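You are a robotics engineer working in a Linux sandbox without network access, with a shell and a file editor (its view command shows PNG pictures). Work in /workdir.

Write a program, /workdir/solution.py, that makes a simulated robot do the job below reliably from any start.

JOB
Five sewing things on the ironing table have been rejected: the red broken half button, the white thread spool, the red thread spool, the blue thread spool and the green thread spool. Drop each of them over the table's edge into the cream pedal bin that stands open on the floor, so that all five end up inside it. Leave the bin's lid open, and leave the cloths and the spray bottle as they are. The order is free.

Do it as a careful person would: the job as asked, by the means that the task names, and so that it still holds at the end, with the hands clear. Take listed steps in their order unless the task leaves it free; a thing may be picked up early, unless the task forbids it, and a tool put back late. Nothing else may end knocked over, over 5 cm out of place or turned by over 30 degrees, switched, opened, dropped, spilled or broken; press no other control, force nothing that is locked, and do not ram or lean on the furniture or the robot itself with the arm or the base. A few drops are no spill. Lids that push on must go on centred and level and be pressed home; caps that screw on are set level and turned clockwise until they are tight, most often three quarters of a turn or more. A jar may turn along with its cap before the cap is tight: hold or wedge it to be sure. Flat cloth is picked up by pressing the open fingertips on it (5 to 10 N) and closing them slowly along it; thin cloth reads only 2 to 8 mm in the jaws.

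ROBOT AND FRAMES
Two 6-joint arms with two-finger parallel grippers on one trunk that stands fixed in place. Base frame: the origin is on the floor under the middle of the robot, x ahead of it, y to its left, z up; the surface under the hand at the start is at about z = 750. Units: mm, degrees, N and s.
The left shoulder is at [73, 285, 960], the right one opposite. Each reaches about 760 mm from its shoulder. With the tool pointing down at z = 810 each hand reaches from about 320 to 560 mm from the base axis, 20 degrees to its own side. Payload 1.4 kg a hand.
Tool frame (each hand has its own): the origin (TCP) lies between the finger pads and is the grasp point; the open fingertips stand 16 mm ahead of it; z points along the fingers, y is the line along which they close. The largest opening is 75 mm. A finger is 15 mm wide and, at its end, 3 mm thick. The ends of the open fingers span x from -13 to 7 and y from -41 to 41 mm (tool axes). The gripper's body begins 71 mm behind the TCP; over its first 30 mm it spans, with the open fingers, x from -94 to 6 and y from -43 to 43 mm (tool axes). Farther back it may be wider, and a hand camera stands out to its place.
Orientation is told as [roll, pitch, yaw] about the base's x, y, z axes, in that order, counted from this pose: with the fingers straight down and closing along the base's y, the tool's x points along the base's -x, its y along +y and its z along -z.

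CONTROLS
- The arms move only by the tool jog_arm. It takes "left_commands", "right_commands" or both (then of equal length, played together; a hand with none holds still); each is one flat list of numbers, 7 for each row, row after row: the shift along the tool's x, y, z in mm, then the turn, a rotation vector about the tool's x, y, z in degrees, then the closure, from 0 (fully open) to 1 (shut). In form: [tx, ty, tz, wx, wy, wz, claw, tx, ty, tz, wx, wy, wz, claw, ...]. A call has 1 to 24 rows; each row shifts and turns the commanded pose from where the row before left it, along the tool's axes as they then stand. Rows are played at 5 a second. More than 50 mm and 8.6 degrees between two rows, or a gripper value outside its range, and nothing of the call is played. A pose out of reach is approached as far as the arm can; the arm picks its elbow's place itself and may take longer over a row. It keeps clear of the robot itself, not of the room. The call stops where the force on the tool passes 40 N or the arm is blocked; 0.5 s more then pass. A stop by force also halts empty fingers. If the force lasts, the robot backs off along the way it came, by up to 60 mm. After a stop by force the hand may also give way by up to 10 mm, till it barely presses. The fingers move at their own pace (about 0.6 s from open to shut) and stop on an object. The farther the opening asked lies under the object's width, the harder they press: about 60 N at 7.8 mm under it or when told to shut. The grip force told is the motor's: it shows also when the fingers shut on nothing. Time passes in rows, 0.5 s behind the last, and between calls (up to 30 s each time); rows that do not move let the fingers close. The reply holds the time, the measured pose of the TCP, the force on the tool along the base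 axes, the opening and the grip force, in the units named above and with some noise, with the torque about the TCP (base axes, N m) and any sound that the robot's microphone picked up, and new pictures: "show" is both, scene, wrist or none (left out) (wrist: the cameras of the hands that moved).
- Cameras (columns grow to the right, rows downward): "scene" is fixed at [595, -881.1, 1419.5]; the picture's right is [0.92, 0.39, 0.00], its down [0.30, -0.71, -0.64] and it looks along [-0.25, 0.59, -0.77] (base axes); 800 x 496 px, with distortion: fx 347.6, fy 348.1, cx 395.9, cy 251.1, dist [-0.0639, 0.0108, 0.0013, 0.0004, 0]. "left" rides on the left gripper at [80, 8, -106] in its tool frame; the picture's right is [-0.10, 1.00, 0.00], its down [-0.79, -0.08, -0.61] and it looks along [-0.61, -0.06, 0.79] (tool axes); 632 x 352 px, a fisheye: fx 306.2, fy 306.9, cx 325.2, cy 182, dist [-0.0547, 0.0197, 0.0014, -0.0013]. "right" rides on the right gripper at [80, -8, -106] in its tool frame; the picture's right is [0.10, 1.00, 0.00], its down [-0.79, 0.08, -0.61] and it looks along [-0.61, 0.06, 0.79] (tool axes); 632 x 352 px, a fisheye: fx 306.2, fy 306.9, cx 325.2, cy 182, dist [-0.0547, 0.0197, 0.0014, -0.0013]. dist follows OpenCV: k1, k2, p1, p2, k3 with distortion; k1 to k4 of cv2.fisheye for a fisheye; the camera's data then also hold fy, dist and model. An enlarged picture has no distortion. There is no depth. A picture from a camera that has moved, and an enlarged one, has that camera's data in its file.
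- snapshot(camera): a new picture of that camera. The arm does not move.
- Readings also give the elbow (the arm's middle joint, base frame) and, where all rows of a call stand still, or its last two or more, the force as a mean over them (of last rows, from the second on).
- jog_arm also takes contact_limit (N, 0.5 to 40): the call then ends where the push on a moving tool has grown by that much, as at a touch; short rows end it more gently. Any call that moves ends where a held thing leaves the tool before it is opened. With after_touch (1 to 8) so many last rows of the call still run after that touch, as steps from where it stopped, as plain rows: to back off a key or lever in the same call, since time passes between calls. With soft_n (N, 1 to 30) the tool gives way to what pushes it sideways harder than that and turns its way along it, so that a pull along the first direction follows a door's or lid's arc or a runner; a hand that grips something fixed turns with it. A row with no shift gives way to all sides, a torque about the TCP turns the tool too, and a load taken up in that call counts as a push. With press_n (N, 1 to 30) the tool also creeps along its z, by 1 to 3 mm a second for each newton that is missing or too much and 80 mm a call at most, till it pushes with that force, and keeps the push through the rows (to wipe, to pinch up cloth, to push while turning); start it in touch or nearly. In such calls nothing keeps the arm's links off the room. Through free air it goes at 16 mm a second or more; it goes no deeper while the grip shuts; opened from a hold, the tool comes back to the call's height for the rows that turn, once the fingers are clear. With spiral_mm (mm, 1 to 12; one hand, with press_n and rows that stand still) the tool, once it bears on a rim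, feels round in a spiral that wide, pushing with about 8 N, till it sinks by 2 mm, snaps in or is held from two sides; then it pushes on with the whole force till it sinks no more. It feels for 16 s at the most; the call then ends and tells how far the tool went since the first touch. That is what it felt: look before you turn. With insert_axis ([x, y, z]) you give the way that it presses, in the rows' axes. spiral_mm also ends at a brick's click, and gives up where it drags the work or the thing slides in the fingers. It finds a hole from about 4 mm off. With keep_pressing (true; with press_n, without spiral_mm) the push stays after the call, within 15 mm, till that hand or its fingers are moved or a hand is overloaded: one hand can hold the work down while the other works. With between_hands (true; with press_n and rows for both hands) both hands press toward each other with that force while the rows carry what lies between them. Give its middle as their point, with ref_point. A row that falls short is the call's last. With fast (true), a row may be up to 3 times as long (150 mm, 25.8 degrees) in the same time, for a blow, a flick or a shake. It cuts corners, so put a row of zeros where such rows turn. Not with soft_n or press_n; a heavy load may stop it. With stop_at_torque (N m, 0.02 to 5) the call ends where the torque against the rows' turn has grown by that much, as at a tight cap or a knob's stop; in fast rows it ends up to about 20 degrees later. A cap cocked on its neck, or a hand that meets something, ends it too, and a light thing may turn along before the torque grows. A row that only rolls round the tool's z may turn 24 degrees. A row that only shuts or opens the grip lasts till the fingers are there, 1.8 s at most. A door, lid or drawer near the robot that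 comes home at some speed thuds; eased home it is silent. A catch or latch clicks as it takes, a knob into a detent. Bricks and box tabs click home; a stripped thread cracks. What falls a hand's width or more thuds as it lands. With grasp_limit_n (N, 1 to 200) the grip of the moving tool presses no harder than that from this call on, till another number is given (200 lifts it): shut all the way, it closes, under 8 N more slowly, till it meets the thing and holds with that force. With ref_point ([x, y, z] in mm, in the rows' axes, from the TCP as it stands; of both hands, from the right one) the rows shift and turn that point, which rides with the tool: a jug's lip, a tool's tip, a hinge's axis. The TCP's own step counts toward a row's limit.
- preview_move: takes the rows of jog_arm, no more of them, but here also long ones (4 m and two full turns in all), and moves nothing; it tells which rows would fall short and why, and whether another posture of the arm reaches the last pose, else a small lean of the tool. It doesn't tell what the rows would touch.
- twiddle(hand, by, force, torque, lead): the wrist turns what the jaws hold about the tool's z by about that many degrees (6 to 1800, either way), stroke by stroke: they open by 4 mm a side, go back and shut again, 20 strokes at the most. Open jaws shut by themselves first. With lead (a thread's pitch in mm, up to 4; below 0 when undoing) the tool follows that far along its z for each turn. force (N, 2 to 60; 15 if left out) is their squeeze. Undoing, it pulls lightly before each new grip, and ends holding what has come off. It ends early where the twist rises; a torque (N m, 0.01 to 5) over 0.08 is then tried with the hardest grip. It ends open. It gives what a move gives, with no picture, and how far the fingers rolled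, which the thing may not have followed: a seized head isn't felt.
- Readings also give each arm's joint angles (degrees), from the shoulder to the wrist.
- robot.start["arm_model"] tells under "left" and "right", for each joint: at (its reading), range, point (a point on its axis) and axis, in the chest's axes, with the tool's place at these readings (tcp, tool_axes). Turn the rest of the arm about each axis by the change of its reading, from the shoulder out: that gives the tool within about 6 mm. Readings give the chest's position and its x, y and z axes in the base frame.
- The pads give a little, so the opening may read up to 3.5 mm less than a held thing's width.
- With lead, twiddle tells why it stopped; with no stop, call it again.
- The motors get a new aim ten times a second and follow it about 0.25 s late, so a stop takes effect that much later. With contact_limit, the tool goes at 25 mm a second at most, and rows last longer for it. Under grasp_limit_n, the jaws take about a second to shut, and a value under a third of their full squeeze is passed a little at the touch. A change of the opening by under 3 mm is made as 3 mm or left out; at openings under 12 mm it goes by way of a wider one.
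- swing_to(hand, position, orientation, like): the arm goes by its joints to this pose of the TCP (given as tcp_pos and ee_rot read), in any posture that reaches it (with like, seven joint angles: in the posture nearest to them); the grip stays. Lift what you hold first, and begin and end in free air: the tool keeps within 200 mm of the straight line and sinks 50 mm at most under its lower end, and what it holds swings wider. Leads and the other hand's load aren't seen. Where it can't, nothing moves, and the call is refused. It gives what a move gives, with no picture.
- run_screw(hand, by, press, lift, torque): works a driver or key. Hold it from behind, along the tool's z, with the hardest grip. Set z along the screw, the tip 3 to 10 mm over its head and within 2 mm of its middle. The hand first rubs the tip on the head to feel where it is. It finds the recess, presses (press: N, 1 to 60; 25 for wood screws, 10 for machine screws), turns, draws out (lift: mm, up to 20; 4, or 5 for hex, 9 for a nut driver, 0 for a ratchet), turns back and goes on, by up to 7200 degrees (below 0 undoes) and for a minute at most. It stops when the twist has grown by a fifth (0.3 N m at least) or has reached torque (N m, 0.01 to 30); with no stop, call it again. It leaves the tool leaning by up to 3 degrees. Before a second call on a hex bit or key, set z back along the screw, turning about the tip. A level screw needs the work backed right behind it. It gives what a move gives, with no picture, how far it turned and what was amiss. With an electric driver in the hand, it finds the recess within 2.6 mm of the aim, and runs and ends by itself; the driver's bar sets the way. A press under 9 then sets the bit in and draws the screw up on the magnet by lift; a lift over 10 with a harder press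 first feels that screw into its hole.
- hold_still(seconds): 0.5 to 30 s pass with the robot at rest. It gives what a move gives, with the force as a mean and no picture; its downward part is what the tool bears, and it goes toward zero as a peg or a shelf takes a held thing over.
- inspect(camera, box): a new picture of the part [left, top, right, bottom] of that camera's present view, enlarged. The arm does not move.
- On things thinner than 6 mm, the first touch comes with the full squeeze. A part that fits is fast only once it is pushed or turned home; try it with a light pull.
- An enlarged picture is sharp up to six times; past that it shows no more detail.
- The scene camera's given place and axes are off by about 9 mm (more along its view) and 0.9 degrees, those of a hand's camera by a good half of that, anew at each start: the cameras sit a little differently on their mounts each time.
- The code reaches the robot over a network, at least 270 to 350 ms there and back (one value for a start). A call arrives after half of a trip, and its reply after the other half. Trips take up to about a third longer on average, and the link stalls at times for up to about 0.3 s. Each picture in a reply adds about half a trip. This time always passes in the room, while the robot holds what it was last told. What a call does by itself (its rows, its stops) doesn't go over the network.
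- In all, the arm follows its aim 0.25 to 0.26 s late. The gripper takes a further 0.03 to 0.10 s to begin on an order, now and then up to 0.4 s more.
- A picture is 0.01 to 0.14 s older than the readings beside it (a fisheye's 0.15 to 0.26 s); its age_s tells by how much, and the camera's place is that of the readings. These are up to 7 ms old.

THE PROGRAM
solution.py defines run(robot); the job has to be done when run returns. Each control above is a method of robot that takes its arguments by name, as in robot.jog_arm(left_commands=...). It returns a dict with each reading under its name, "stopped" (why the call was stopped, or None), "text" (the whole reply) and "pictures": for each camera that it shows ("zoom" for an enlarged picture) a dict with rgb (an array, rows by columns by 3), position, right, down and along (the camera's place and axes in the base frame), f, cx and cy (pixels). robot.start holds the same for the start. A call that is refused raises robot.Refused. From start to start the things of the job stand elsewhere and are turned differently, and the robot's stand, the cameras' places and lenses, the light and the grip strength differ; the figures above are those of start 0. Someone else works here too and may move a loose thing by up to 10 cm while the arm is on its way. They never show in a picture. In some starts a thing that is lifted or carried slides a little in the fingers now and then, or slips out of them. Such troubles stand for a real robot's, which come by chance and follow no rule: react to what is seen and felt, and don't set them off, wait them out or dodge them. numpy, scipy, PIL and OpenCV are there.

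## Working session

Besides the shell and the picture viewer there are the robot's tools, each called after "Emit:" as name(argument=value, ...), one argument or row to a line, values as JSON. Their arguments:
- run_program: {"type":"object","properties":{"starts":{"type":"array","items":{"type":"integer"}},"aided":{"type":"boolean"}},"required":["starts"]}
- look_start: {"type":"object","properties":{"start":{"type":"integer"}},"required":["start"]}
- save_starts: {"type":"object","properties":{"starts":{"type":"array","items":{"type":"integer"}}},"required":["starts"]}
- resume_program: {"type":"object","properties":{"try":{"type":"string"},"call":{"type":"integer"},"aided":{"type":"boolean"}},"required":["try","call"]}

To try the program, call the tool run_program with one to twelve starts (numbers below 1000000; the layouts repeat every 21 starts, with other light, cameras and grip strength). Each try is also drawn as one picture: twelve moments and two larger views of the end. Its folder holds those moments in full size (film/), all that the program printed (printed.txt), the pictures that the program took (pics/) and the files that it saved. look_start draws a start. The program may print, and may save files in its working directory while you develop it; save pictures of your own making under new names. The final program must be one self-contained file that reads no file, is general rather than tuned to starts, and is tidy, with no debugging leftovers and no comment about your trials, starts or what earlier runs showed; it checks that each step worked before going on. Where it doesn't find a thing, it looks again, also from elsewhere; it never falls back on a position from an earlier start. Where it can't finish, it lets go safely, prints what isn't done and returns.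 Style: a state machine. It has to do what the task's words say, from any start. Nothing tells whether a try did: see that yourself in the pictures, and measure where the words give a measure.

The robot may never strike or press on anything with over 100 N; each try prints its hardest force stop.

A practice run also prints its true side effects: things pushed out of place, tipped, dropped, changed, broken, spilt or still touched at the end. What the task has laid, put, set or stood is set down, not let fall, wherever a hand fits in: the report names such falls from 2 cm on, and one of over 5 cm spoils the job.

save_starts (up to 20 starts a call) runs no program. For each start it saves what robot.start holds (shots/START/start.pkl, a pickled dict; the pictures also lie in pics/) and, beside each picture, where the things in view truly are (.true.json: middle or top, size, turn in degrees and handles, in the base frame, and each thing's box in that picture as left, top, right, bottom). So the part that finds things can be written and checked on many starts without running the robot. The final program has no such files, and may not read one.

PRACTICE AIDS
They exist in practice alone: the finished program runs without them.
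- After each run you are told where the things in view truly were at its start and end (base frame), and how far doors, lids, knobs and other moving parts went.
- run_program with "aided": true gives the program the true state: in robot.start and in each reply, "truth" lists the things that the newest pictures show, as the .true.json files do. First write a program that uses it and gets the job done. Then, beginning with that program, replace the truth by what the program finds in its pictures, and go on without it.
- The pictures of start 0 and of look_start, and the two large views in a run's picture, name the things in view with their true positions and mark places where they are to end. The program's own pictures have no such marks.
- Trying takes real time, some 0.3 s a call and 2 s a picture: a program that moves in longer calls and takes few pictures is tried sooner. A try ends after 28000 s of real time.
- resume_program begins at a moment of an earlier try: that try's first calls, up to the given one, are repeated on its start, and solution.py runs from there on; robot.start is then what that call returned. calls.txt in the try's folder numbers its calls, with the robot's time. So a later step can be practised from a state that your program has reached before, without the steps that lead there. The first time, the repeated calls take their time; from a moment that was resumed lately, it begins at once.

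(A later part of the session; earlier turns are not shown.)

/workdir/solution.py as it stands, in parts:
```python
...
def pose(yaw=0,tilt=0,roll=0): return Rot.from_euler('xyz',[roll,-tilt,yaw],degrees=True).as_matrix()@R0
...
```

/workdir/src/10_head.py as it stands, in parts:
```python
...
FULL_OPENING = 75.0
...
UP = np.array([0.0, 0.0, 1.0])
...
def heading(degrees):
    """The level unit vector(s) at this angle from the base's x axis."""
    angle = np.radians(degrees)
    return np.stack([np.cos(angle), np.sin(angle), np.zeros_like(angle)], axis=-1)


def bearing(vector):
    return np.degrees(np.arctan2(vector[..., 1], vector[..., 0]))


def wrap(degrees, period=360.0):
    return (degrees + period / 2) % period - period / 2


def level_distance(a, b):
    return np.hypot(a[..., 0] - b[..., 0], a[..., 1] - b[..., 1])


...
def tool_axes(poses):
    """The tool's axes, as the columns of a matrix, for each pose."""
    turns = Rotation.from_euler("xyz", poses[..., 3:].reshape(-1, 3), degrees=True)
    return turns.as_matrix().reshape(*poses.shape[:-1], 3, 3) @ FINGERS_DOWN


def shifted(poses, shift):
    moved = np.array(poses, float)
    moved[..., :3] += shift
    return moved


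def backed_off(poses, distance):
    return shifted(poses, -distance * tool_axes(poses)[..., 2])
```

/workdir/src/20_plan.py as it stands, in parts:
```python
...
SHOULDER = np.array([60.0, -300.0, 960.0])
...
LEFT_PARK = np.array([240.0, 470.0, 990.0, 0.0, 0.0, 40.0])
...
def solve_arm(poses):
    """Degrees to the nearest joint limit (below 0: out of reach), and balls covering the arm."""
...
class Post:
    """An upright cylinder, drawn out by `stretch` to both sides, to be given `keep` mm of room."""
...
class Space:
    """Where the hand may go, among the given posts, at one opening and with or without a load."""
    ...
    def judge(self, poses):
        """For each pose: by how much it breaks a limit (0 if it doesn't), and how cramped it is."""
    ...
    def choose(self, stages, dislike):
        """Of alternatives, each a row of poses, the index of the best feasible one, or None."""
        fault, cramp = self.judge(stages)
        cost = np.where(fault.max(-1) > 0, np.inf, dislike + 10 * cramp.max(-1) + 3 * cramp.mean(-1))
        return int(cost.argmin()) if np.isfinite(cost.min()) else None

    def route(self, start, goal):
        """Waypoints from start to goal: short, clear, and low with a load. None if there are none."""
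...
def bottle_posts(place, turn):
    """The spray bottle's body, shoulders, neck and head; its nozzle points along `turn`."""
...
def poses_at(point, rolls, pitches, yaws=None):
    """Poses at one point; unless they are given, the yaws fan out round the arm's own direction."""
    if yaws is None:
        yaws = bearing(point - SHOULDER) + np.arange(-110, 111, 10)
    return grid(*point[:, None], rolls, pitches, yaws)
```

View /workdir/view/a.png

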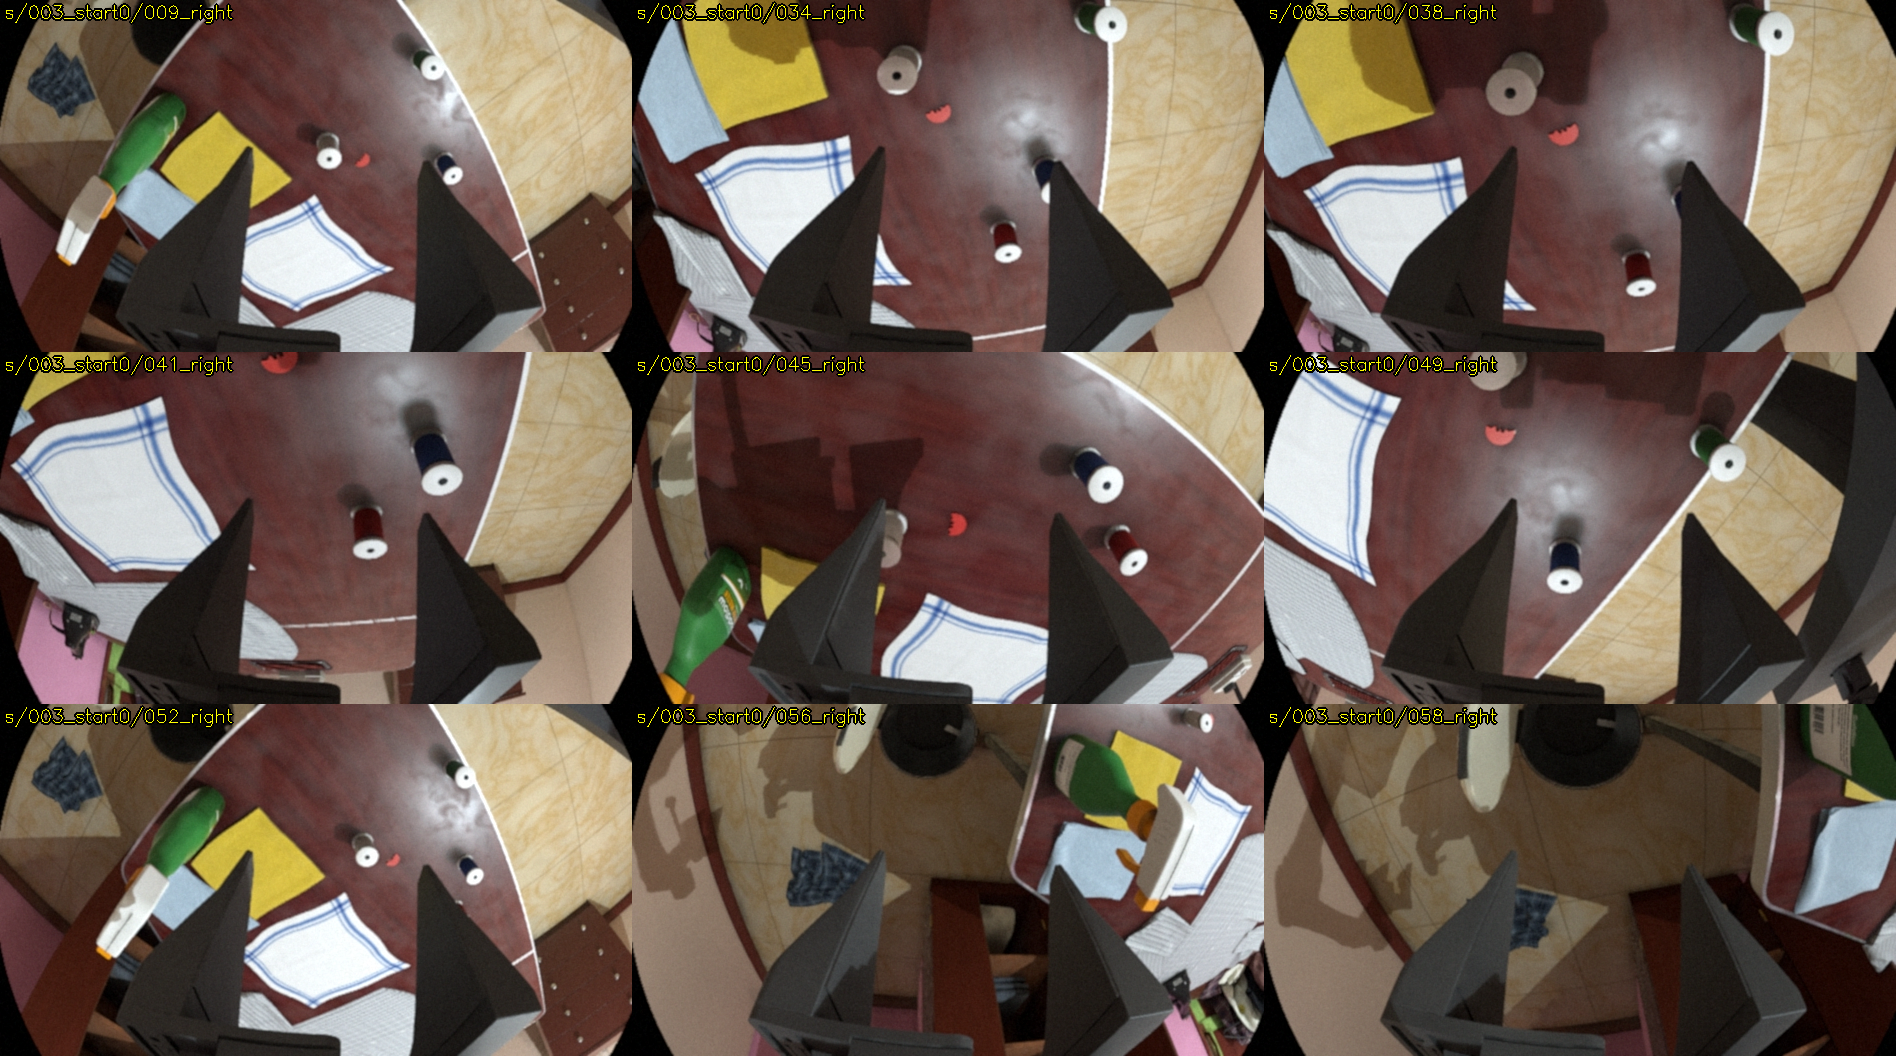

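```bash
cd /workdir && cat > src/40_hand.py <<'EOF'
# ---------------------------------------------------------------- moving a hand

class Blocked(Exception):
    """A move was stopped before its end."""


class Hand:
    """One arm. `aim` is the pose it was last told, `pose` the one it reads."""

    PACE, SLOW_PACE, ROW_TURN, ROWS_A_CALL = 36.0, 14.0, 7.0, 24

    def __init__(self, robot, side):
        self.robot, self.side = robot, side
        self.opening = FULL_OPENING
        self.aim = np.zeros(6)
        self._read(robot.start)
        self.aim = self.pose

    def _read(self, reply):
        self.pose = np.r_[reply[self.side + "_tcp_pos"], reply[self.side + "_ee_rot"]]
        self.pose[5] = self.aim[5] + wrap(self.pose[5] - self.aim[5])
        self.width = reply[self.side + "_grip_width"]
        self.reply = reply

    def play(self, poses, **options):
        """Play a row to each pose. True if all of them were played."""
        chain = np.vstack([self.aim, poses])
        axes = tool_axes(chain)
        before = np.swapaxes(axes[:-1], 1, 2)
        rows = np.c_[np.einsum("nij,nj->ni", before, np.diff(chain[:, :3], axis=0)),
                     Rotation.from_matrix(before @ axes[1:]).as_rotvec(degrees=True),
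                     np.full(len(poses), 1 - self.opening / FULL_OPENING)]
        reply = self.robot.jog_arm(**{self.side + "_commands": rows.ravel().tolist()}, **options)
        self.aim = chain[-1]
        self._read(reply)
        whole = not reply["stopped"] and not any("out of reach" in key for key in reply)
        if not whole:
            self.aim = self.pose
        return whole

    def follow(self, path, pace=PACE):
        """Go along the waypoints, easing in and out; `pace` is in mm a row."""
        corners = np.vstack([self.aim, path])
        steps = np.diff(corners, axis=0)
        lengths = np.maximum(np.linalg.norm(steps[:, :3], axis=1) / pace,
                             np.linalg.norm(steps[:, 3:], axis=1) / self.ROW_TURN)
        marks = np.r_[0, np.cumsum(lengths + 1e-6)]
        calls = int(np.ceil(marks[-1] / (self.ROWS_A_CALL - 3)))
        share = marks[-1] / calls
        count = int(np.ceil(share)) + 2
        speeds = np.minimum(np.minimum(np.arange(1, count + 1), np.arange(count, 0, -1)), 3)
        for call in range(calls):
            at = share * (call + np.cumsum(speeds) / speeds.sum())
            if not self.play(np.array([np.interp(at, marks, column) for column in corners.T]).T):
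                raise Blocked(self.reply["stopped"] or "out of reach")

    def settle(self, goal, within=1.5):
        """Go to a pose nearby, and push the aim on until the soft joints have got there."""
        self.follow([self.aim + goal - self.pose], self.SLOW_PACE)
        for _ in range(4):
            miss = goal - self.pose
            if np.linalg.norm(miss[:3]) < within:
                break
            self.play([self.aim + np.r_[0.8 * miss[:3], 0.5 * miss[3:]]])

    def set_opening(self, opening, **options):
        self.opening = opening
        self.play([self.aim], **options)

    def look(self):
        return View(self.robot.snapshot(camera=self.side)["pictures"][self.side])


EOF
cat > dev/rec.py <<'EOF'
import pickle, time
np.set_printoptions(precision=1, suppress=True, linewidth=190)
class Rec:
    """wraps the robot and logs every reply"""
    def __init__(s, robot):
        s.r=robot; s.start=robot.start; s.Refused=robot.Refused; s.log=[('start',{},robot.start)]; s.tag=''; s.truth=robot.start.get('truth'); s.verbose=True
    def __getattr__(s, name):
        f=getattr(s.r,name)
        def g(**k):
            r=f(**k); s.log.append((s.tag,dict(k,call=name),r))
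            if r.get('truth'): s.truth=r['truth']
            if s.verbose and 'right_tcp_pos' in r:
                extra={a:b for a,b in r.items() if not a.startswith(('left','right_','chest','right joints')) and a not in('text','time','truth','pictures','stopped')}
                print(f'   #{len(s.log)-1} {s.tag} t={r["time"]}',np.r_[r['right_tcp_pos'],r['right_ee_rot']],'F',r['right_force'],'w',r['right_grip_width'],r['right_grip_force'],r['stopped'] or '',extra or '')
            return r
        return g
    def save(s): pickle.dump(s.log,open('log.pkl','wb'))
EOF
cat > dev/x3.py <<'EOF'
def pj(p,X):
    P=(np.atleast_2d(X)-np.array(p['position']))@np.array([p['right'],p['down'],p['along']]).T
    r=np.hypot(P[:,0],P[:,1]); th=np.arctan2(r,P[:,2]); d=p['dist']
    td=th*(1+d[0]*th**2+d[1]*th**4)
    return np.c_[p['f']*P[:,0]/r*td+p['cx'],p['fy']*P[:,1]/r*td+p['cy']]
def zoom_at(robot,hand,point,half):
    p=dict(robot.start['pictures']['right']); A=tool_axes(hand.pose); A0=tool_axes(np.r_[robot.start['right_tcp_pos'],robot.start['right_ee_rot']])
    X=np.array(robot.start['right_tcp_pos'])+A0@(A.T@(point-hand.pose[:3]))
    u,v=pj(p,X)[0]; u=np.clip(u,half,632-half); v=np.clip(v,half,352-half)
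    return robot.inspect(camera='right',box=[int(u-half),int(v-half),int(u+half),int(v+half)])
def lookout(swing,yaw,radius=210,z=1015):
    return np.r_[(SHOULDER+radius*heading(swing))[:2],z,0,0,yaw]
def run(robot):
    robot=Rec(robot)
    try: job(robot)
    finally: robot.save()
def job(robot):
    L,H=Hand(robot,'left'),Hand(robot,'right')
    robot.tag='park'
    L.follow([np.r_[L.pose[:2],990,0,0,0],np.r_[300,max(L.pose[1],280),990,0,0,20],LEFT_PARK])
    H.follow([np.r_[H.pose[:2],max(H.pose[2],1005),H.pose[3:]]])
    things={}
    def note():
        for t in robot.truth: things[(t['name'],tuple(t['centre']))]=t
    note()
    robot.tag='survey'
    for sw,yaw in((-45,-55),(-20,15),(15,15),(45,50)):
        H.follow([lookout(sw,yaw)]); robot.snapshot(camera='right'); note()
    robot.snapshot(camera='scene')
    T=list(things.values())
    S=[np.array(t['centre']) for t in T if 'spool' in t['name']]
    b=[t for t in T if t['name']=='water spray bottle'][0]; B=np.array(b['centre'])+6*heading(b['yaw'])
    bn=np.array([t for t in T if t['name']=='pedal bin'][0]['centre']); bp=bottle_posts(B,b['yaw']+180)
    bt=[t for t in T if 'button' in t['name']][0]
    sp=Space(bp,28,[0,0,15,15])
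    c=poses_at(np.r_[bn[:2],810],[0],np.arange(-30,21,5.)); k=sp.choose(c[:,None],np.abs(c[:,4]-15)/20+np.abs(c[:,5]-bearing(bn-SHOULDER))/200); drop=c[k]
    print('drop',drop)
    S.sort(key=lambda s:level_distance(s,bn))
    def deliver(posts,g,w,load):
        robot.tag='lift'; H.follow([shifted(g,32*UP)],H.SLOW_PACE); zoom_at(robot,H,H.pose[:3],60)
        robot.tag='carry'; r=Space(posts,w,load).route(H.aim,drop); print('route',r); H.follow(r[1:])
        robot.tag='overbin'; robot.snapshot(camera='right')
        robot.tag='release'; H.set_opening(75); robot.hold_still(seconds=1.0)
        robot.tag='after'; robot.snapshot(camera='right'); print([(t['name'],t['centre']) for t in robot.truth if 'spool' in t['name'] or 'button' in t['name']])
        zoom_at(robot,H,np.r_[bn[:2],100],60)
    for j,s in enumerate(S):
        posts=bp+[Post(o,14,750,793,25) for o in S[j+1:]]
        sp=Space(posts,56,floor=753)
        c=poses_at(np.r_[s[:2],779],np.arange(-21,22,7),np.arange(-50,31,5.))
        st=np.stack([backed_off(c,h) for h in(0,25,50,75)]+[shifted(c,30*UP)],1)
        k=sp.choose(st,(c[:,4]/30)**2+(c[:,3]/12)**2+np.abs(c[:,5]-bearing(s-SHOULDER))/200)
        g=c[k]; print('spool',s,'grasp',g)
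        robot.tag='approach'; H.opening=56
        r=Space(posts+[Post(s,14,750,793,25)],56).route(H.aim,backed_off(g,75)); print('route',r); H.follow(r[1:])
        robot.tag='pre'; robot.snapshot(camera='right')
        now=min((np.array(t['centre']) for t in robot.truth if 'spool' in t['name']),key=lambda q:level_distance(q,s))
        if level_distance(now,s)>3:
            print('MOVED',s,now); g[:2]=now[:2]; s=now; H.follow([backed_off(g,75)])
        zoom_at(robot,H,np.r_[s[:2],785],55)
        robot.tag='down'; H.settle(g)
        robot.tag='at'; zoom_at(robot,H,np.r_[s[:2],785],75)
        robot.tag='shut'; H.set_opening(0,grasp_limit_n=30); H.play([H.aim]*2)
        deliver(posts,g,28,[0,0,15,15])
    s=np.array(bt['centre']); sp=Space(bp,36,floor=735)
    c=poses_at(np.r_[s[:2],765],[0],np.arange(-45,21,5.),bt['yaw']+np.array([-360,-180,0,180,360]))
    st=np.stack([shifted(c,h*UP) for h in(0,25,50,75)],1)
    k=sp.choose(st,(c[:,4]/10)**2+np.abs(c[:,5]-bearing(s-SHOULDER))/200); g=c[k]
    g[:3]=np.r_[s[:2],750]-15*tool_axes(g)[:,2]; print('button',s,'grasp',g)
    robot.tag='approach'; H.opening=40
    r=Space(bp,40).route(H.aim,shifted(g,70*UP)); H.follow(r[1:])
    robot.tag='bpre'; robot.snapshot(camera='right'); zoom_at(robot,H,s,55)
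    robot.tag='down'; H.settle(shifted(g,15*UP))
    robot.tag='bnear'; zoom_at(robot,H,s,60)
    robot.tag='touch'
    for _ in range(9): H.play([shifted(H.aim,-3*UP)]*3)
    robot.tag='bat'; zoom_at(robot,H,s,60)
    robot.tag='shut'; H.set_opening(0,grasp_limit_n=20); H.play([H.aim]*2)
    robot.tag='bshut'; zoom_at(robot,H,s,60)
    deliver(bp,g,14,None)
EOF
cat src/10_head.py src/20_plan.py src/40_hand.py dev/rec.py dev/x3.py > solution.py && python3 -c "
exec(open('solution.py').read())
for sw,yaw in((-45,-55),(-20,15),(15,15),(45,50)):
    p=lookout(sw,yaw); print(p,solve_arm(p)[0],Space([]).judge(p))
"
```

```text
[ 208.5 -448.5 1015.     0.     0.   -55. ] 2.5505919600606433 (np.float64(0.0), np.float64(0.32432174389329466))
[ 257.3 -371.8 1015.     0.     0.    15. ] 2.4459894620567866 (np.float64(0.0), np.float64(0.6096130703884822))
[ 262.8 -245.6 1015.     0.     0.    15. ] 2.558490180859792 (np.float64(0.0), np.float64(0.30438930498784056))
[ 208.5 -151.5 1015.     0.     0.    50. ] 2.5565379435045656 (np.float64(0.0), np.float64(0.3092860735096269))
```

Emit:
run_program(
  starts=[0,2,19],
  aided=true,
)

```text
start 0: the program ran to its end; ended at 206 s after 113 calls; force stops 0; side effects: thread was dropped, not set down; thread was dropped, not set down; thread was dropped, not set down; broken button was dropped, not set down; picture: runs/005_start0/film.png
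truly, at the start (base frame, mm): thread spool middle [414.0, -182.0, 771.0], turned 175.0 degrees; pedal bin middle [293.0, -581.0, 172.0], turned 116.0 degrees; thread spool middle [518.0, 2.0, 771.0], turned -89.0 degrees; thread spool middle [430.0, -14.0, 771.0], turned -165.0 degrees; thread spool middle [291.0, -81.0, 771.0], turned 99.0 degrees; broken half button middle [440.0, -132.0, 752.0], turned -34.0 degrees; water spray bottle trigger middle [411.0, -432.0, 930.0], turned to -0.0 degrees (shut 0.0, open 20.0); water spray bottle middle [389.0, -410.0, 862.0], turned 135.0 degrees; yellow duster middle [470.0, -328.0, 753.0], its own corners [[473.0, -227.0, 753.0], [374.0, -322.0, 754.0], [465.0, -425.0, 753.0], [565.0, -330.0, 755.0]], 100% lying open; blue tray cloth middle [560.0, -438.0, 752.0], its own corners [[579.0, -324.0, 751.0], [571.0, -332.0, 752.0], [578.0, -333.0, 753.0], [583.0, -337.0, 753.0]], 26% lying open; handkerchief middle [672.0, -213.0, 751.0], its own corners [[676.0, -33.0, 751.0], [502.0, -194.0, 752.0], [664.0, -375.0, 752.0], [838.0, -214.0, 751.0]], 100% lying open
truly, at the end (base frame, mm): thread spool middle [246.0, -503.0, 38.0], turned 28.0 degrees; pedal bin middle [293.0, -581.0, 172.0], turned 116.0 degrees; thread spool middle [319.0, -603.0, 38.0], turned -143.0 degrees; thread spool middle [346.0, -532.0, 38.0], turned 145.0 degrees; thread spool middle [211.0, -563.0, 38.0], turned 171.0 degrees; broken half button middle [300.0, -575.0, 26.0], turned -12.0 degrees; water spray bottle middle [389.0, -410.0, 862.0], turned 135.0 degrees; water spray bottle trigger middle [411.0, -432.0, 930.0], turned to -0.0 degrees (shut 0.0, open 20.0); blue tray cloth middle [560.0, -438.0, 752.0], its own corners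 [[579.0, -324.0, 751.0], [571.0, -332.0, 752.0], [578.0, -333.0, 753.0], [583.0, -337.0, 753.0]], 26% lying open; yellow duster middle [470.0, -328.0, 753.0], its own corners [[473.0, -227.0, 753.0], [374.0, -322.0, 754.0], [465.0, -425.0, 753.0], [565.0, -330.0, 755.0]], 100% lying open; pedal bin lid middle [161.0, -646.0, 474.0], turned to 94.0 degrees (shut 0.0, open 94.0)
truly, parts that move: water spray bottle trigger turns from 0 (shut) to 20 (open) degrees: -0 at the start, -0 to -0 on the way, -0 at the end; pedal bin lid turns from 0 (shut) to 94 (open) degrees: 94 at the start, 94 to 94 on the way, 94 at the end
 439.4 -132.8  828.4   -0.4    0.5  -34. ] F [8.6, 2.7, -2.2] w 39.6 0.0  
   #87 down t=167.1 [ 443.4 -131.5  790.2    1.1   -1.1  -33.9] F [0.1, -0.3, 2.7] w 39.6 0.0  
   #88 down t=168.1 [ 440.  -132.2  782.5    0.4   -0.5  -34.2] F [1.0, 0.4, 3.0] w 39.6 0.1  
   #89 down t=169.1 [ 437.7 -132.6  778.    -0.2   -0.1  -34.2] F [-6.9, -3.7, 1.5] w 39.6 0.1  
   #90 down t=170.2 [ 440.4 -132.7  779.5   -0.1    0.2  -34.3] F [-8.6, -3.3, 1.5] w 39.6 0.1  
   #92 touch t=172.2 [ 440.9 -131.9  779.1    0.     0.2  -34.2] F [-1.9, -2.1, 1.4] w 39.6 0.0  
   #93 touch t=173.6 [ 441.  -131.8  775.6   -0.1    0.2  -34.3] F [-2.0, -1.3, 1.6] w 39.6 0.0  
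   #94 touch t=175.0 [ 441.5 -131.7  772.7   -0.1    0.2  -34.3] F [-2.0, -0.5, 0.2] w 39.6 0.1  
   #95 touch t=176.4 [ 441.6 -131.6  769.2   -0.1    0.2  -34.2] F [-1.7, -1.0, 1.7] w 39.6 0.0  
   #96 touch t=177.8 [ 443.  -130.5  767.4    0.3   -0.1  -34.2] F [0.3, 0.2, 1.1] w 39.6 0.1  
   #97 touch t=179.2 [ 442.7 -130.9  764.9    0.3   -0.1  -34.2] F [-1.2, -0.2, 2.1] w 39.6 0.4  
   #98 touch t=180.6 [ 442.9 -130.9  764.7    0.3   -0.1  -34.2] F [-1.1, -0.8, 3.7] w 39.6 0.0  
   #99 touch t=182.0 [ 443.  -131.1  764.5    0.3   -0.1  -34.2] F [-2.8, -0.6, 4.8] w 39.6 0.2  
   #100 touch t=183.5 [ 442.9 -130.7  764.4    0.3   -0.1  -34.2] F [-1.7, -0.2, 5.8] w 39.6 0.0  
   #102 shut t=187.0 [ 440.3 -133.7  764.    -0.5    0.1  -34.1] F [-1.9, -1.4, 6.4] w 13.7 17.0  
   #103 shut t=188.2 [ 440.3 -133.7  764.    -0.5    0.2  -34.1] F [-1.0, -1.8, 6.1] w 13.7 16.3  
   #105 lift t=190.7 [ 435.9 -135.2  787.2   -1.2    0.7  -34. ] F [0.1, 0.7, -1.2] w 13.7 15.8  
route [[ 440.  -132.   797.     0.     0.   -34. ]
 [ 482.  -291.7  799.2    0.9  -10.2  -63.3]
 [ 520.2 -441.1  806.7    1.5   -1.   -94.4]
 [ 431.2 -556.8  799.4   -5.    16.1 -128.9]
 [ 293.  -581.   810.     0.    15.   -50.3]]
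   #107 carry t=197.0 [ 456.9 -519.6  801.3   -2.7   10.3 -117.6] F [-3.2, 3.4, -0.1] w 13.7 16.9  
   #108 carry t=201.1 [ 292.9 -577.6  804.2    0.3   15.7  -50.5] F [6.1, -8.2, -1.9] w 13.7 16.6  
   #110 release t=203.0 [ 292.1 -577.9  804.     0.2   15.8  -50.6] F [2.8, -2.7, -1.2] w 74.9 0.0  {'heard': 'thud'}
   #111 release t=204.8 [ 292.1 -578.   804.1    0.2   15.8  -50.6] F [2.4, -3.0, -0.7] w 74.9 0.0  
[('thread spool', [246.0, -503.0, 38.0]), ('thread spool', [319.0, -603.0, 38.0]), ('thread spool', [346.0, -532.0, 38.0]), ('thread spool', [211.0, -563.0, 38.0]), ('broken half button', [300.0, -575.0, 26.0])]

start 2: the program ran to its end; ended at 193 s after 105 calls; force stops 0; side effects: thread was dropped, not set down; thread was dropped, not set down; broken button was dropped, not set down; thread was dropped, not set down; thread was dropped, not set down; picture: runs/005_start2/film.png
truly, at the start (base frame, mm): thread spool middle [325.0, -269.0, 771.0], turned 156.0 degrees; pedal bin middle [281.0, -623.0, 172.0], turned -98.0 degrees; thread spool middle [390.0, -308.0, 771.0], turned 68.0 degrees; thread spool middle [399.0, -61.0, 771.0], turned 56.0 degrees; thread spool middle [267.0, -330.0, 771.0], turned 100.0 degrees; broken half button middle [395.0, -165.0, 752.0], turned -47.0 degrees; water spray bottle trigger middle [446.0, -467.0, 930.0], turned to -0.0 degrees (shut 0.0, open 20.0); water spray bottle middle [424.0, -445.0, 862.0], turned 135.0 degrees; yellow duster middle [505.0, -363.0, 753.0], its own corners [[509.0, -263.0, 753.0], [409.0, -358.0, 754.0], [500.0, -460.0, 753.0], [600.0, -365.0, 755.0]], 100% lying open; blue tray cloth middle [596.0, -474.0, 752.0], its own corners [[615.0, -359.0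, 751.0], [606.0, -368.0, 752.0], [613.0, -368.0, 753.0], [619.0, -372.0, 753.0]], 26% lying open
truly, at the end (base frame, mm): thread spool middle [246.0, -569.0, 38.0], turned 33.0 degrees; pedal bin middle [281.0, -623.0, 172.0], turned -98.0 degrees; thread spool middle [257.0, -528.0, 38.0], turned -78.0 degrees; thread spool middle [284.0, -565.0, 38.0], turned 1.0 degrees; thread spool middle [211.0, -566.0, 38.0], turned -179.0 degrees; broken half button middle [286.0, -620.0, 26.0], turned -40.0 degrees; water spray bottle middle [424.0, -445.0, 862.0], turned 135.0 degrees; water spray bottle trigger middle [446.0, -467.0, 930.0], turned to -0.0 degrees (shut 0.0, open 20.0); yellow duster middle [505.0, -363.0, 753.0], its own corners [[509.0, -263.0, 753.0], [409.0, -358.0, 754.0], [500.0, -460.0, 753.0], [600.0, -365.0, 755.0]], 100% lying open; blue tray cloth middle [596.0, -474.0, 752.0], its own corners [[615.0, -359.0, 751.0], [606.0, -368.0, 752.0], [613.0, -368.0, 753.0], [619.0, -372.0, 753.0]], 26% lying open; pedal bin lid middle [427.0, -643.0, 474.0], turned to 94.0 degrees (shut 0.0, open 94.0)
truly, parts that move: water spray bottle trigger turns from 0 (shut) to 20 (open) degrees: -0 at the start, -0 to -0 on the way, -0 at the end; pedal bin lid turns from 0 (shut) to 94 (open) degrees: 94 at the start, 94 to 94 on the way, 94 at the end
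pool', [246.0, -569.0, 38.0]), ('thread spool', [257.0, -528.0, 38.0]), ('thread spool', [284.0, -565.0, 38.0]), ('thread spool', [211.0, -566.0, 38.0]), ('broken half button', [395.0, -165.0, 752.0])]
button [ 395. -165.  752.] grasp [ 395. -165.  765.    0.    0.  -47.]
   #79 approach t=154.8 [ 395.3 -167.   838.3    0.    -0.5  -46.9] F [-5.4, -2.7, 0.2] w 40.0 0.1  
   #82 down t=158.2 [ 398.1 -162.9  782.2    0.5   -0.2  -46.9] F [2.1, 0.8, 1.8] w 40.0 0.1  
   #83 down t=159.2 [ 394.6 -164.1  779.4    0.1    0.2  -47.1] F [-5.5, -1.6, 1.8] w 40.0 0.1  
   #85 touch t=161.2 [ 394.9 -163.9  777.3    0.2    0.2  -47. ] F [-0.9, 0.1, 0.5] w 40.0 0.0  
   #86 touch t=162.6 [ 395.4 -163.9  774.1    0.2    0.2  -47. ] F [-0.6, -0.3, 1.7] w 40.0 0.1  
   #87 touch t=164.1 [ 396.4 -163.2  771.7    0.3    0.1  -47. ] F [-0.2, -0.1, 1.0] w 40.0 0.0  
   #88 touch t=165.6 [ 395.7 -163.6  769.1    0.3    0.1  -47. ] F [-0.1, 0.4, 0.9] w 40.0 0.0  
   #89 touch t=167.0 [ 395.9 -163.7  767.2    0.3    0.1  -47.1] F [-1.3, -0.5, 3.2] w 40.0 0.2  
   #90 touch t=168.5 [ 395.9 -163.4  767.     0.4    0.1  -47. ] F [-1.2, -0.5, 4.3] w 40.0 0.0  
   #91 touch t=169.9 [ 395.9 -163.3  766.8    0.4    0.2  -47. ] F [-1.9, -1.1, 5.1] w 40.0 0.1  
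   #92 touch t=171.4 [ 395.9 -163.3  766.4    0.4    0.3  -47. ] F [-1.2, -0.4, 7.1] w 39.6 0.0  
   #93 touch t=172.9 [ 395.8 -163.   766.1    0.5    0.4  -47. ] F [-2.5, -1.4, 8.4] w 39.6 0.0  
   #95 shut t=176.0 [ 398.2 -161.6  765.8    1.3    0.5  -47. ] F [-2.1, -1.4, 8.0] w 13.6 16.9  
   #96 shut t=177.2 [ 398.2 -161.6  765.8    1.3    0.5  -47. ] F [-2.4, -0.6, 8.6] w 13.6 16.3  
   #98 lift t=179.8 [ 390.4 -165.5  792.4   -1.     0.7  -47. ] F [-0.4, -0.8, -1.5] w 13.6 15.6  
route [[ 395.  -165.   797.     0.     0.   -47. ]
 [ 273.9 -297.3  901.     0.1    9.   -66.2]
 [ 255.6 -411.7  899.2    7.3    8.4  -64.7]
 [ 251.8 -499.5  856.1   -6.8   17.5  -67.6]
 [ 281.  -623.   810.     0.    15.   -55.6]]
   #100 carry t=186.7 [ 281.5 -622.1  813.6   -0.3   14.5  -55.6] F [-4.0, 6.0, 0.8] w 13.6 15.7  
   #102 release t=189.6 [ 282.2 -622.1  814.1   -0.3   14.5  -55.6] F [0.4, 0.0, 0.1] w 75.2 0.0  {'heard': 'thud'}
   #103 release t=191.5 [ 282.2 -622.1  814.1   -0.3   14.5  -55.6] F [-0.7, 0.8, 0.6] w 75.2 0.1  
[('thread spool', [246.0, -569.0, 38.0]), ('thread spool', [257.0, -528.0, 38.0]), ('thread spool', [284.0, -565.0, 38.0]), ('thread spool', [211.0, -566.0, 38.0]), ('broken half button', [286.0, -620.0, 26.0])]

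start 19: the program crashed; ended at 168 s after 91 calls; force stops 0; side effects: thread was dropped, not set down; thread was dropped, not set down; thread was dropped, not set down; thread was dropped, not set down; picture: runs/005_start19/film.png
truly, at the start (base frame, mm): thread spool middle [465.0, 18.0, 771.0], turned -124.0 degrees; pedal bin middle [583.0, -255.0, 172.0], turned -103.0 degrees; thread spool middle [386.0, 163.0, 771.0], turned 162.0 degrees; thread spool middle [285.0, 150.0, 771.0], turned 115.0 degrees; thread spool middle [383.0, 6.0, 771.0], turned -130.0 degrees; broken half button middle [378.0, 190.0, 752.0], turned 168.0 degrees; water spray bottle middle [565.0, -115.0, 862.0], turned 180.0 degrees; water spray bottle trigger middle [596.0, -115.0, 930.0], turned to -0.0 degrees (shut 0.0, open 20.0); yellow duster middle [564.0, 0.0, 753.0], its own corners [[496.0, 74.0, 753.0], [492.0, -63.0, 754.0], [629.0, -72.0, 753.0], [633.0, 66.0, 755.0]], 100% lying open; handkerchief middle [626.0, 224.0, 751.0], its own corners [[501.0, 355.0, 751.0], [492.0, 117.0, 752.0], [735.0, 104.0, 752.0], [744.0, 342.0, 751.0]], 100% lying open; blue tray cloth middle [706.0, -14.0, 752.0], its own corners [[638.0, 81.0, 751.0], [639.0, 68.0, 752.0], [644.0, 73.0, 753.0], [651.0, 74.0, 753.0]], 26% lying open
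truly, at the end (base frame, mm): thread spool middle [532.0, -328.0, 38.0], turned 162.0 degrees; pedal bin middle [583.0, -255.0, 172.0], turned -103.0 degrees; thread spool middle [581.0, -195.0, 45.0], turned -89.0 degrees; thread spool middle [589.0, -236.0, 45.0], turned -52.0 degrees; thread spool middle [640.0, -182.0, 38.0], turned 140.0 degrees; broken half button middle [378.0, 190.0, 752.0], turned 168.0 degrees; water spray bottle middle [565.0, -115.0, 862.0], turned 180.0 degrees; water spray bottle trigger middle [596.0, -115.0, 930.0], turned to -0.0 degrees (shut 0.0, open 20.0); yellow duster middle [564.0, 0.0, 753.0], its own corners [[496.0, 74.0, 753.0], [492.0, -63.0, 754.0], [629.0, -72.0, 753.0], [633.0, 66.0, 755.0]], 100% lying open; blue tray cloth middle [706.0, -14.0, 752.0], its own corners [[638.0, 81.0, 751.0], [639.0, 68.0, 752.0], [644.0, 73.0, 753.0], [651.0, 74.0, 753.0]], 26% lying open; pedal bin lid middle [727.0, -288.0, 474.0], turned to 94.0 degrees (shut 0.0, open 94.0)
truly, parts that move: water spray bottle trigger turns from 0 (shut) to 20 (open) degrees: -0 at the start, -0 to -0 on the way, -0 at the end; pedal bin lid turns from 0 (shut) to 94 (open) degrees: 94 at the start, 94 to 94 on the way, 94 at the end
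 14.9 -104.4] F [-1.7, 1.3, 1.4] w 74.8 0.0  
[('thread spool', [532.0, -328.0, 38.0]), ('thread spool', [581.0, -195.0, 45.0]), ('thread spool', [285.0, 150.0, 771.0]), ('thread spool', [640.0, -182.0, 38.0]), ('broken half button', [378.0, 190.0, 752.0])]
spool [285. 150. 771.] grasp [285.  150.  779.    0.  -10.   63.4]
route [[ 583.  -255.   810.     0.    15.  -105.1]
 [ 502.9 -224.5  828.1    5.    20.9  -85. ]
 [ 386.4  -91.4  857.6   10.7    9.   -66.2]
 [ 327.5   40.   848.     4.7   -3.1    2.1]
 [ 279.2  138.4  852.9    0.   -10.    63.4]]
   #75 approach t=138.1 [355.2 -21.  854.5   7.9   2.5 -29.8] F [-5.5, -4.2, 0.1] w 56.0 0.0  
   #76 approach t=142.2 [279.8 137.  856.1   0.  -10.4  62.9] F [0.1, -1.1, -0.3] w 56.0 0.1  
   #79 down t=145.7 [284.4 149.2 779.3   0.   -9.5  63.5] F [-3.0, -7.8, 1.1] w 56.0 0.0  
   #81 shut t=148.7 [285.5 151.6 779.8   0.  -10.   63.9] F [2.7, 4.9, 2.4] w 25.2 28.5  
   #82 shut t=149.9 [285.5 151.6 779.8   0.  -10.   63.9] F [3.6, 4.4, 2.1] w 25.2 28.4  
   #83 lift t=151.9 [283.1 146.2 799.5   0.   -8.8  63.5] F [0.6, -1.2, -2.8] w 25.2 28.0  
route [[ 285.   150.   811.     0.   -10.    63.4]
 [ 347.1    2.8  799.3   11.2    0.7  -44.8]
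 [ 370.4  -82.8  811.1   16.2    6.   -63.1]
 [ 533.2 -244.2  808.5    6.1   15.7  -83.1]
 [ 583.  -255.   810.     0.    15.  -105.1]]
   #85 carry t=158.6 [338.1  16.7 794.6   9.2  -0.2 -33.4] F [4.1, 3.9, -1.8] w 25.2 28.2  
   #86 carry t=162.9 [ 582.9 -253.7  812.7    0.3   15.3 -104.6] F [-11.9, 1.0, 0.0] w 25.2 28.4  
   #88 release t=164.9 [ 583.  -253.9  813.     0.3   15.3 -104.6] F [-2.5, 1.2, 0.2] w 75.0 0.0  {'heard': 'thud'}
   #89 release t=166.7 [ 583.  -253.9  813.     0.3   15.3 -104.6] F [-2.9, 0.8, 0.9] w 75.0 0.0  
[('thread spool', [532.0, -328.0, 38.0]), ('thread spool', [581.0, -195.0, 45.0]), ('thread spool', [589.0, -236.0, 45.0]), ('thread spool', [640.0, -182.0, 38.0]), ('broken half button', [378.0, 190.0, 752.0])]
Traceback (most recent call last):
  File "solution.py", line 334, in run
    try: job(robot)
         ~~~^^^^^^^
  File "solution.py", line 387, in job
    g[:3]=np.r_[s[:2],750]-15*tool_axes(g)[:,2]; print('button',s,'grasp',g)
    ~^^^^
ValueError: could not broadcast input array from shape (1,3,3) into shape (1,70,6)
```

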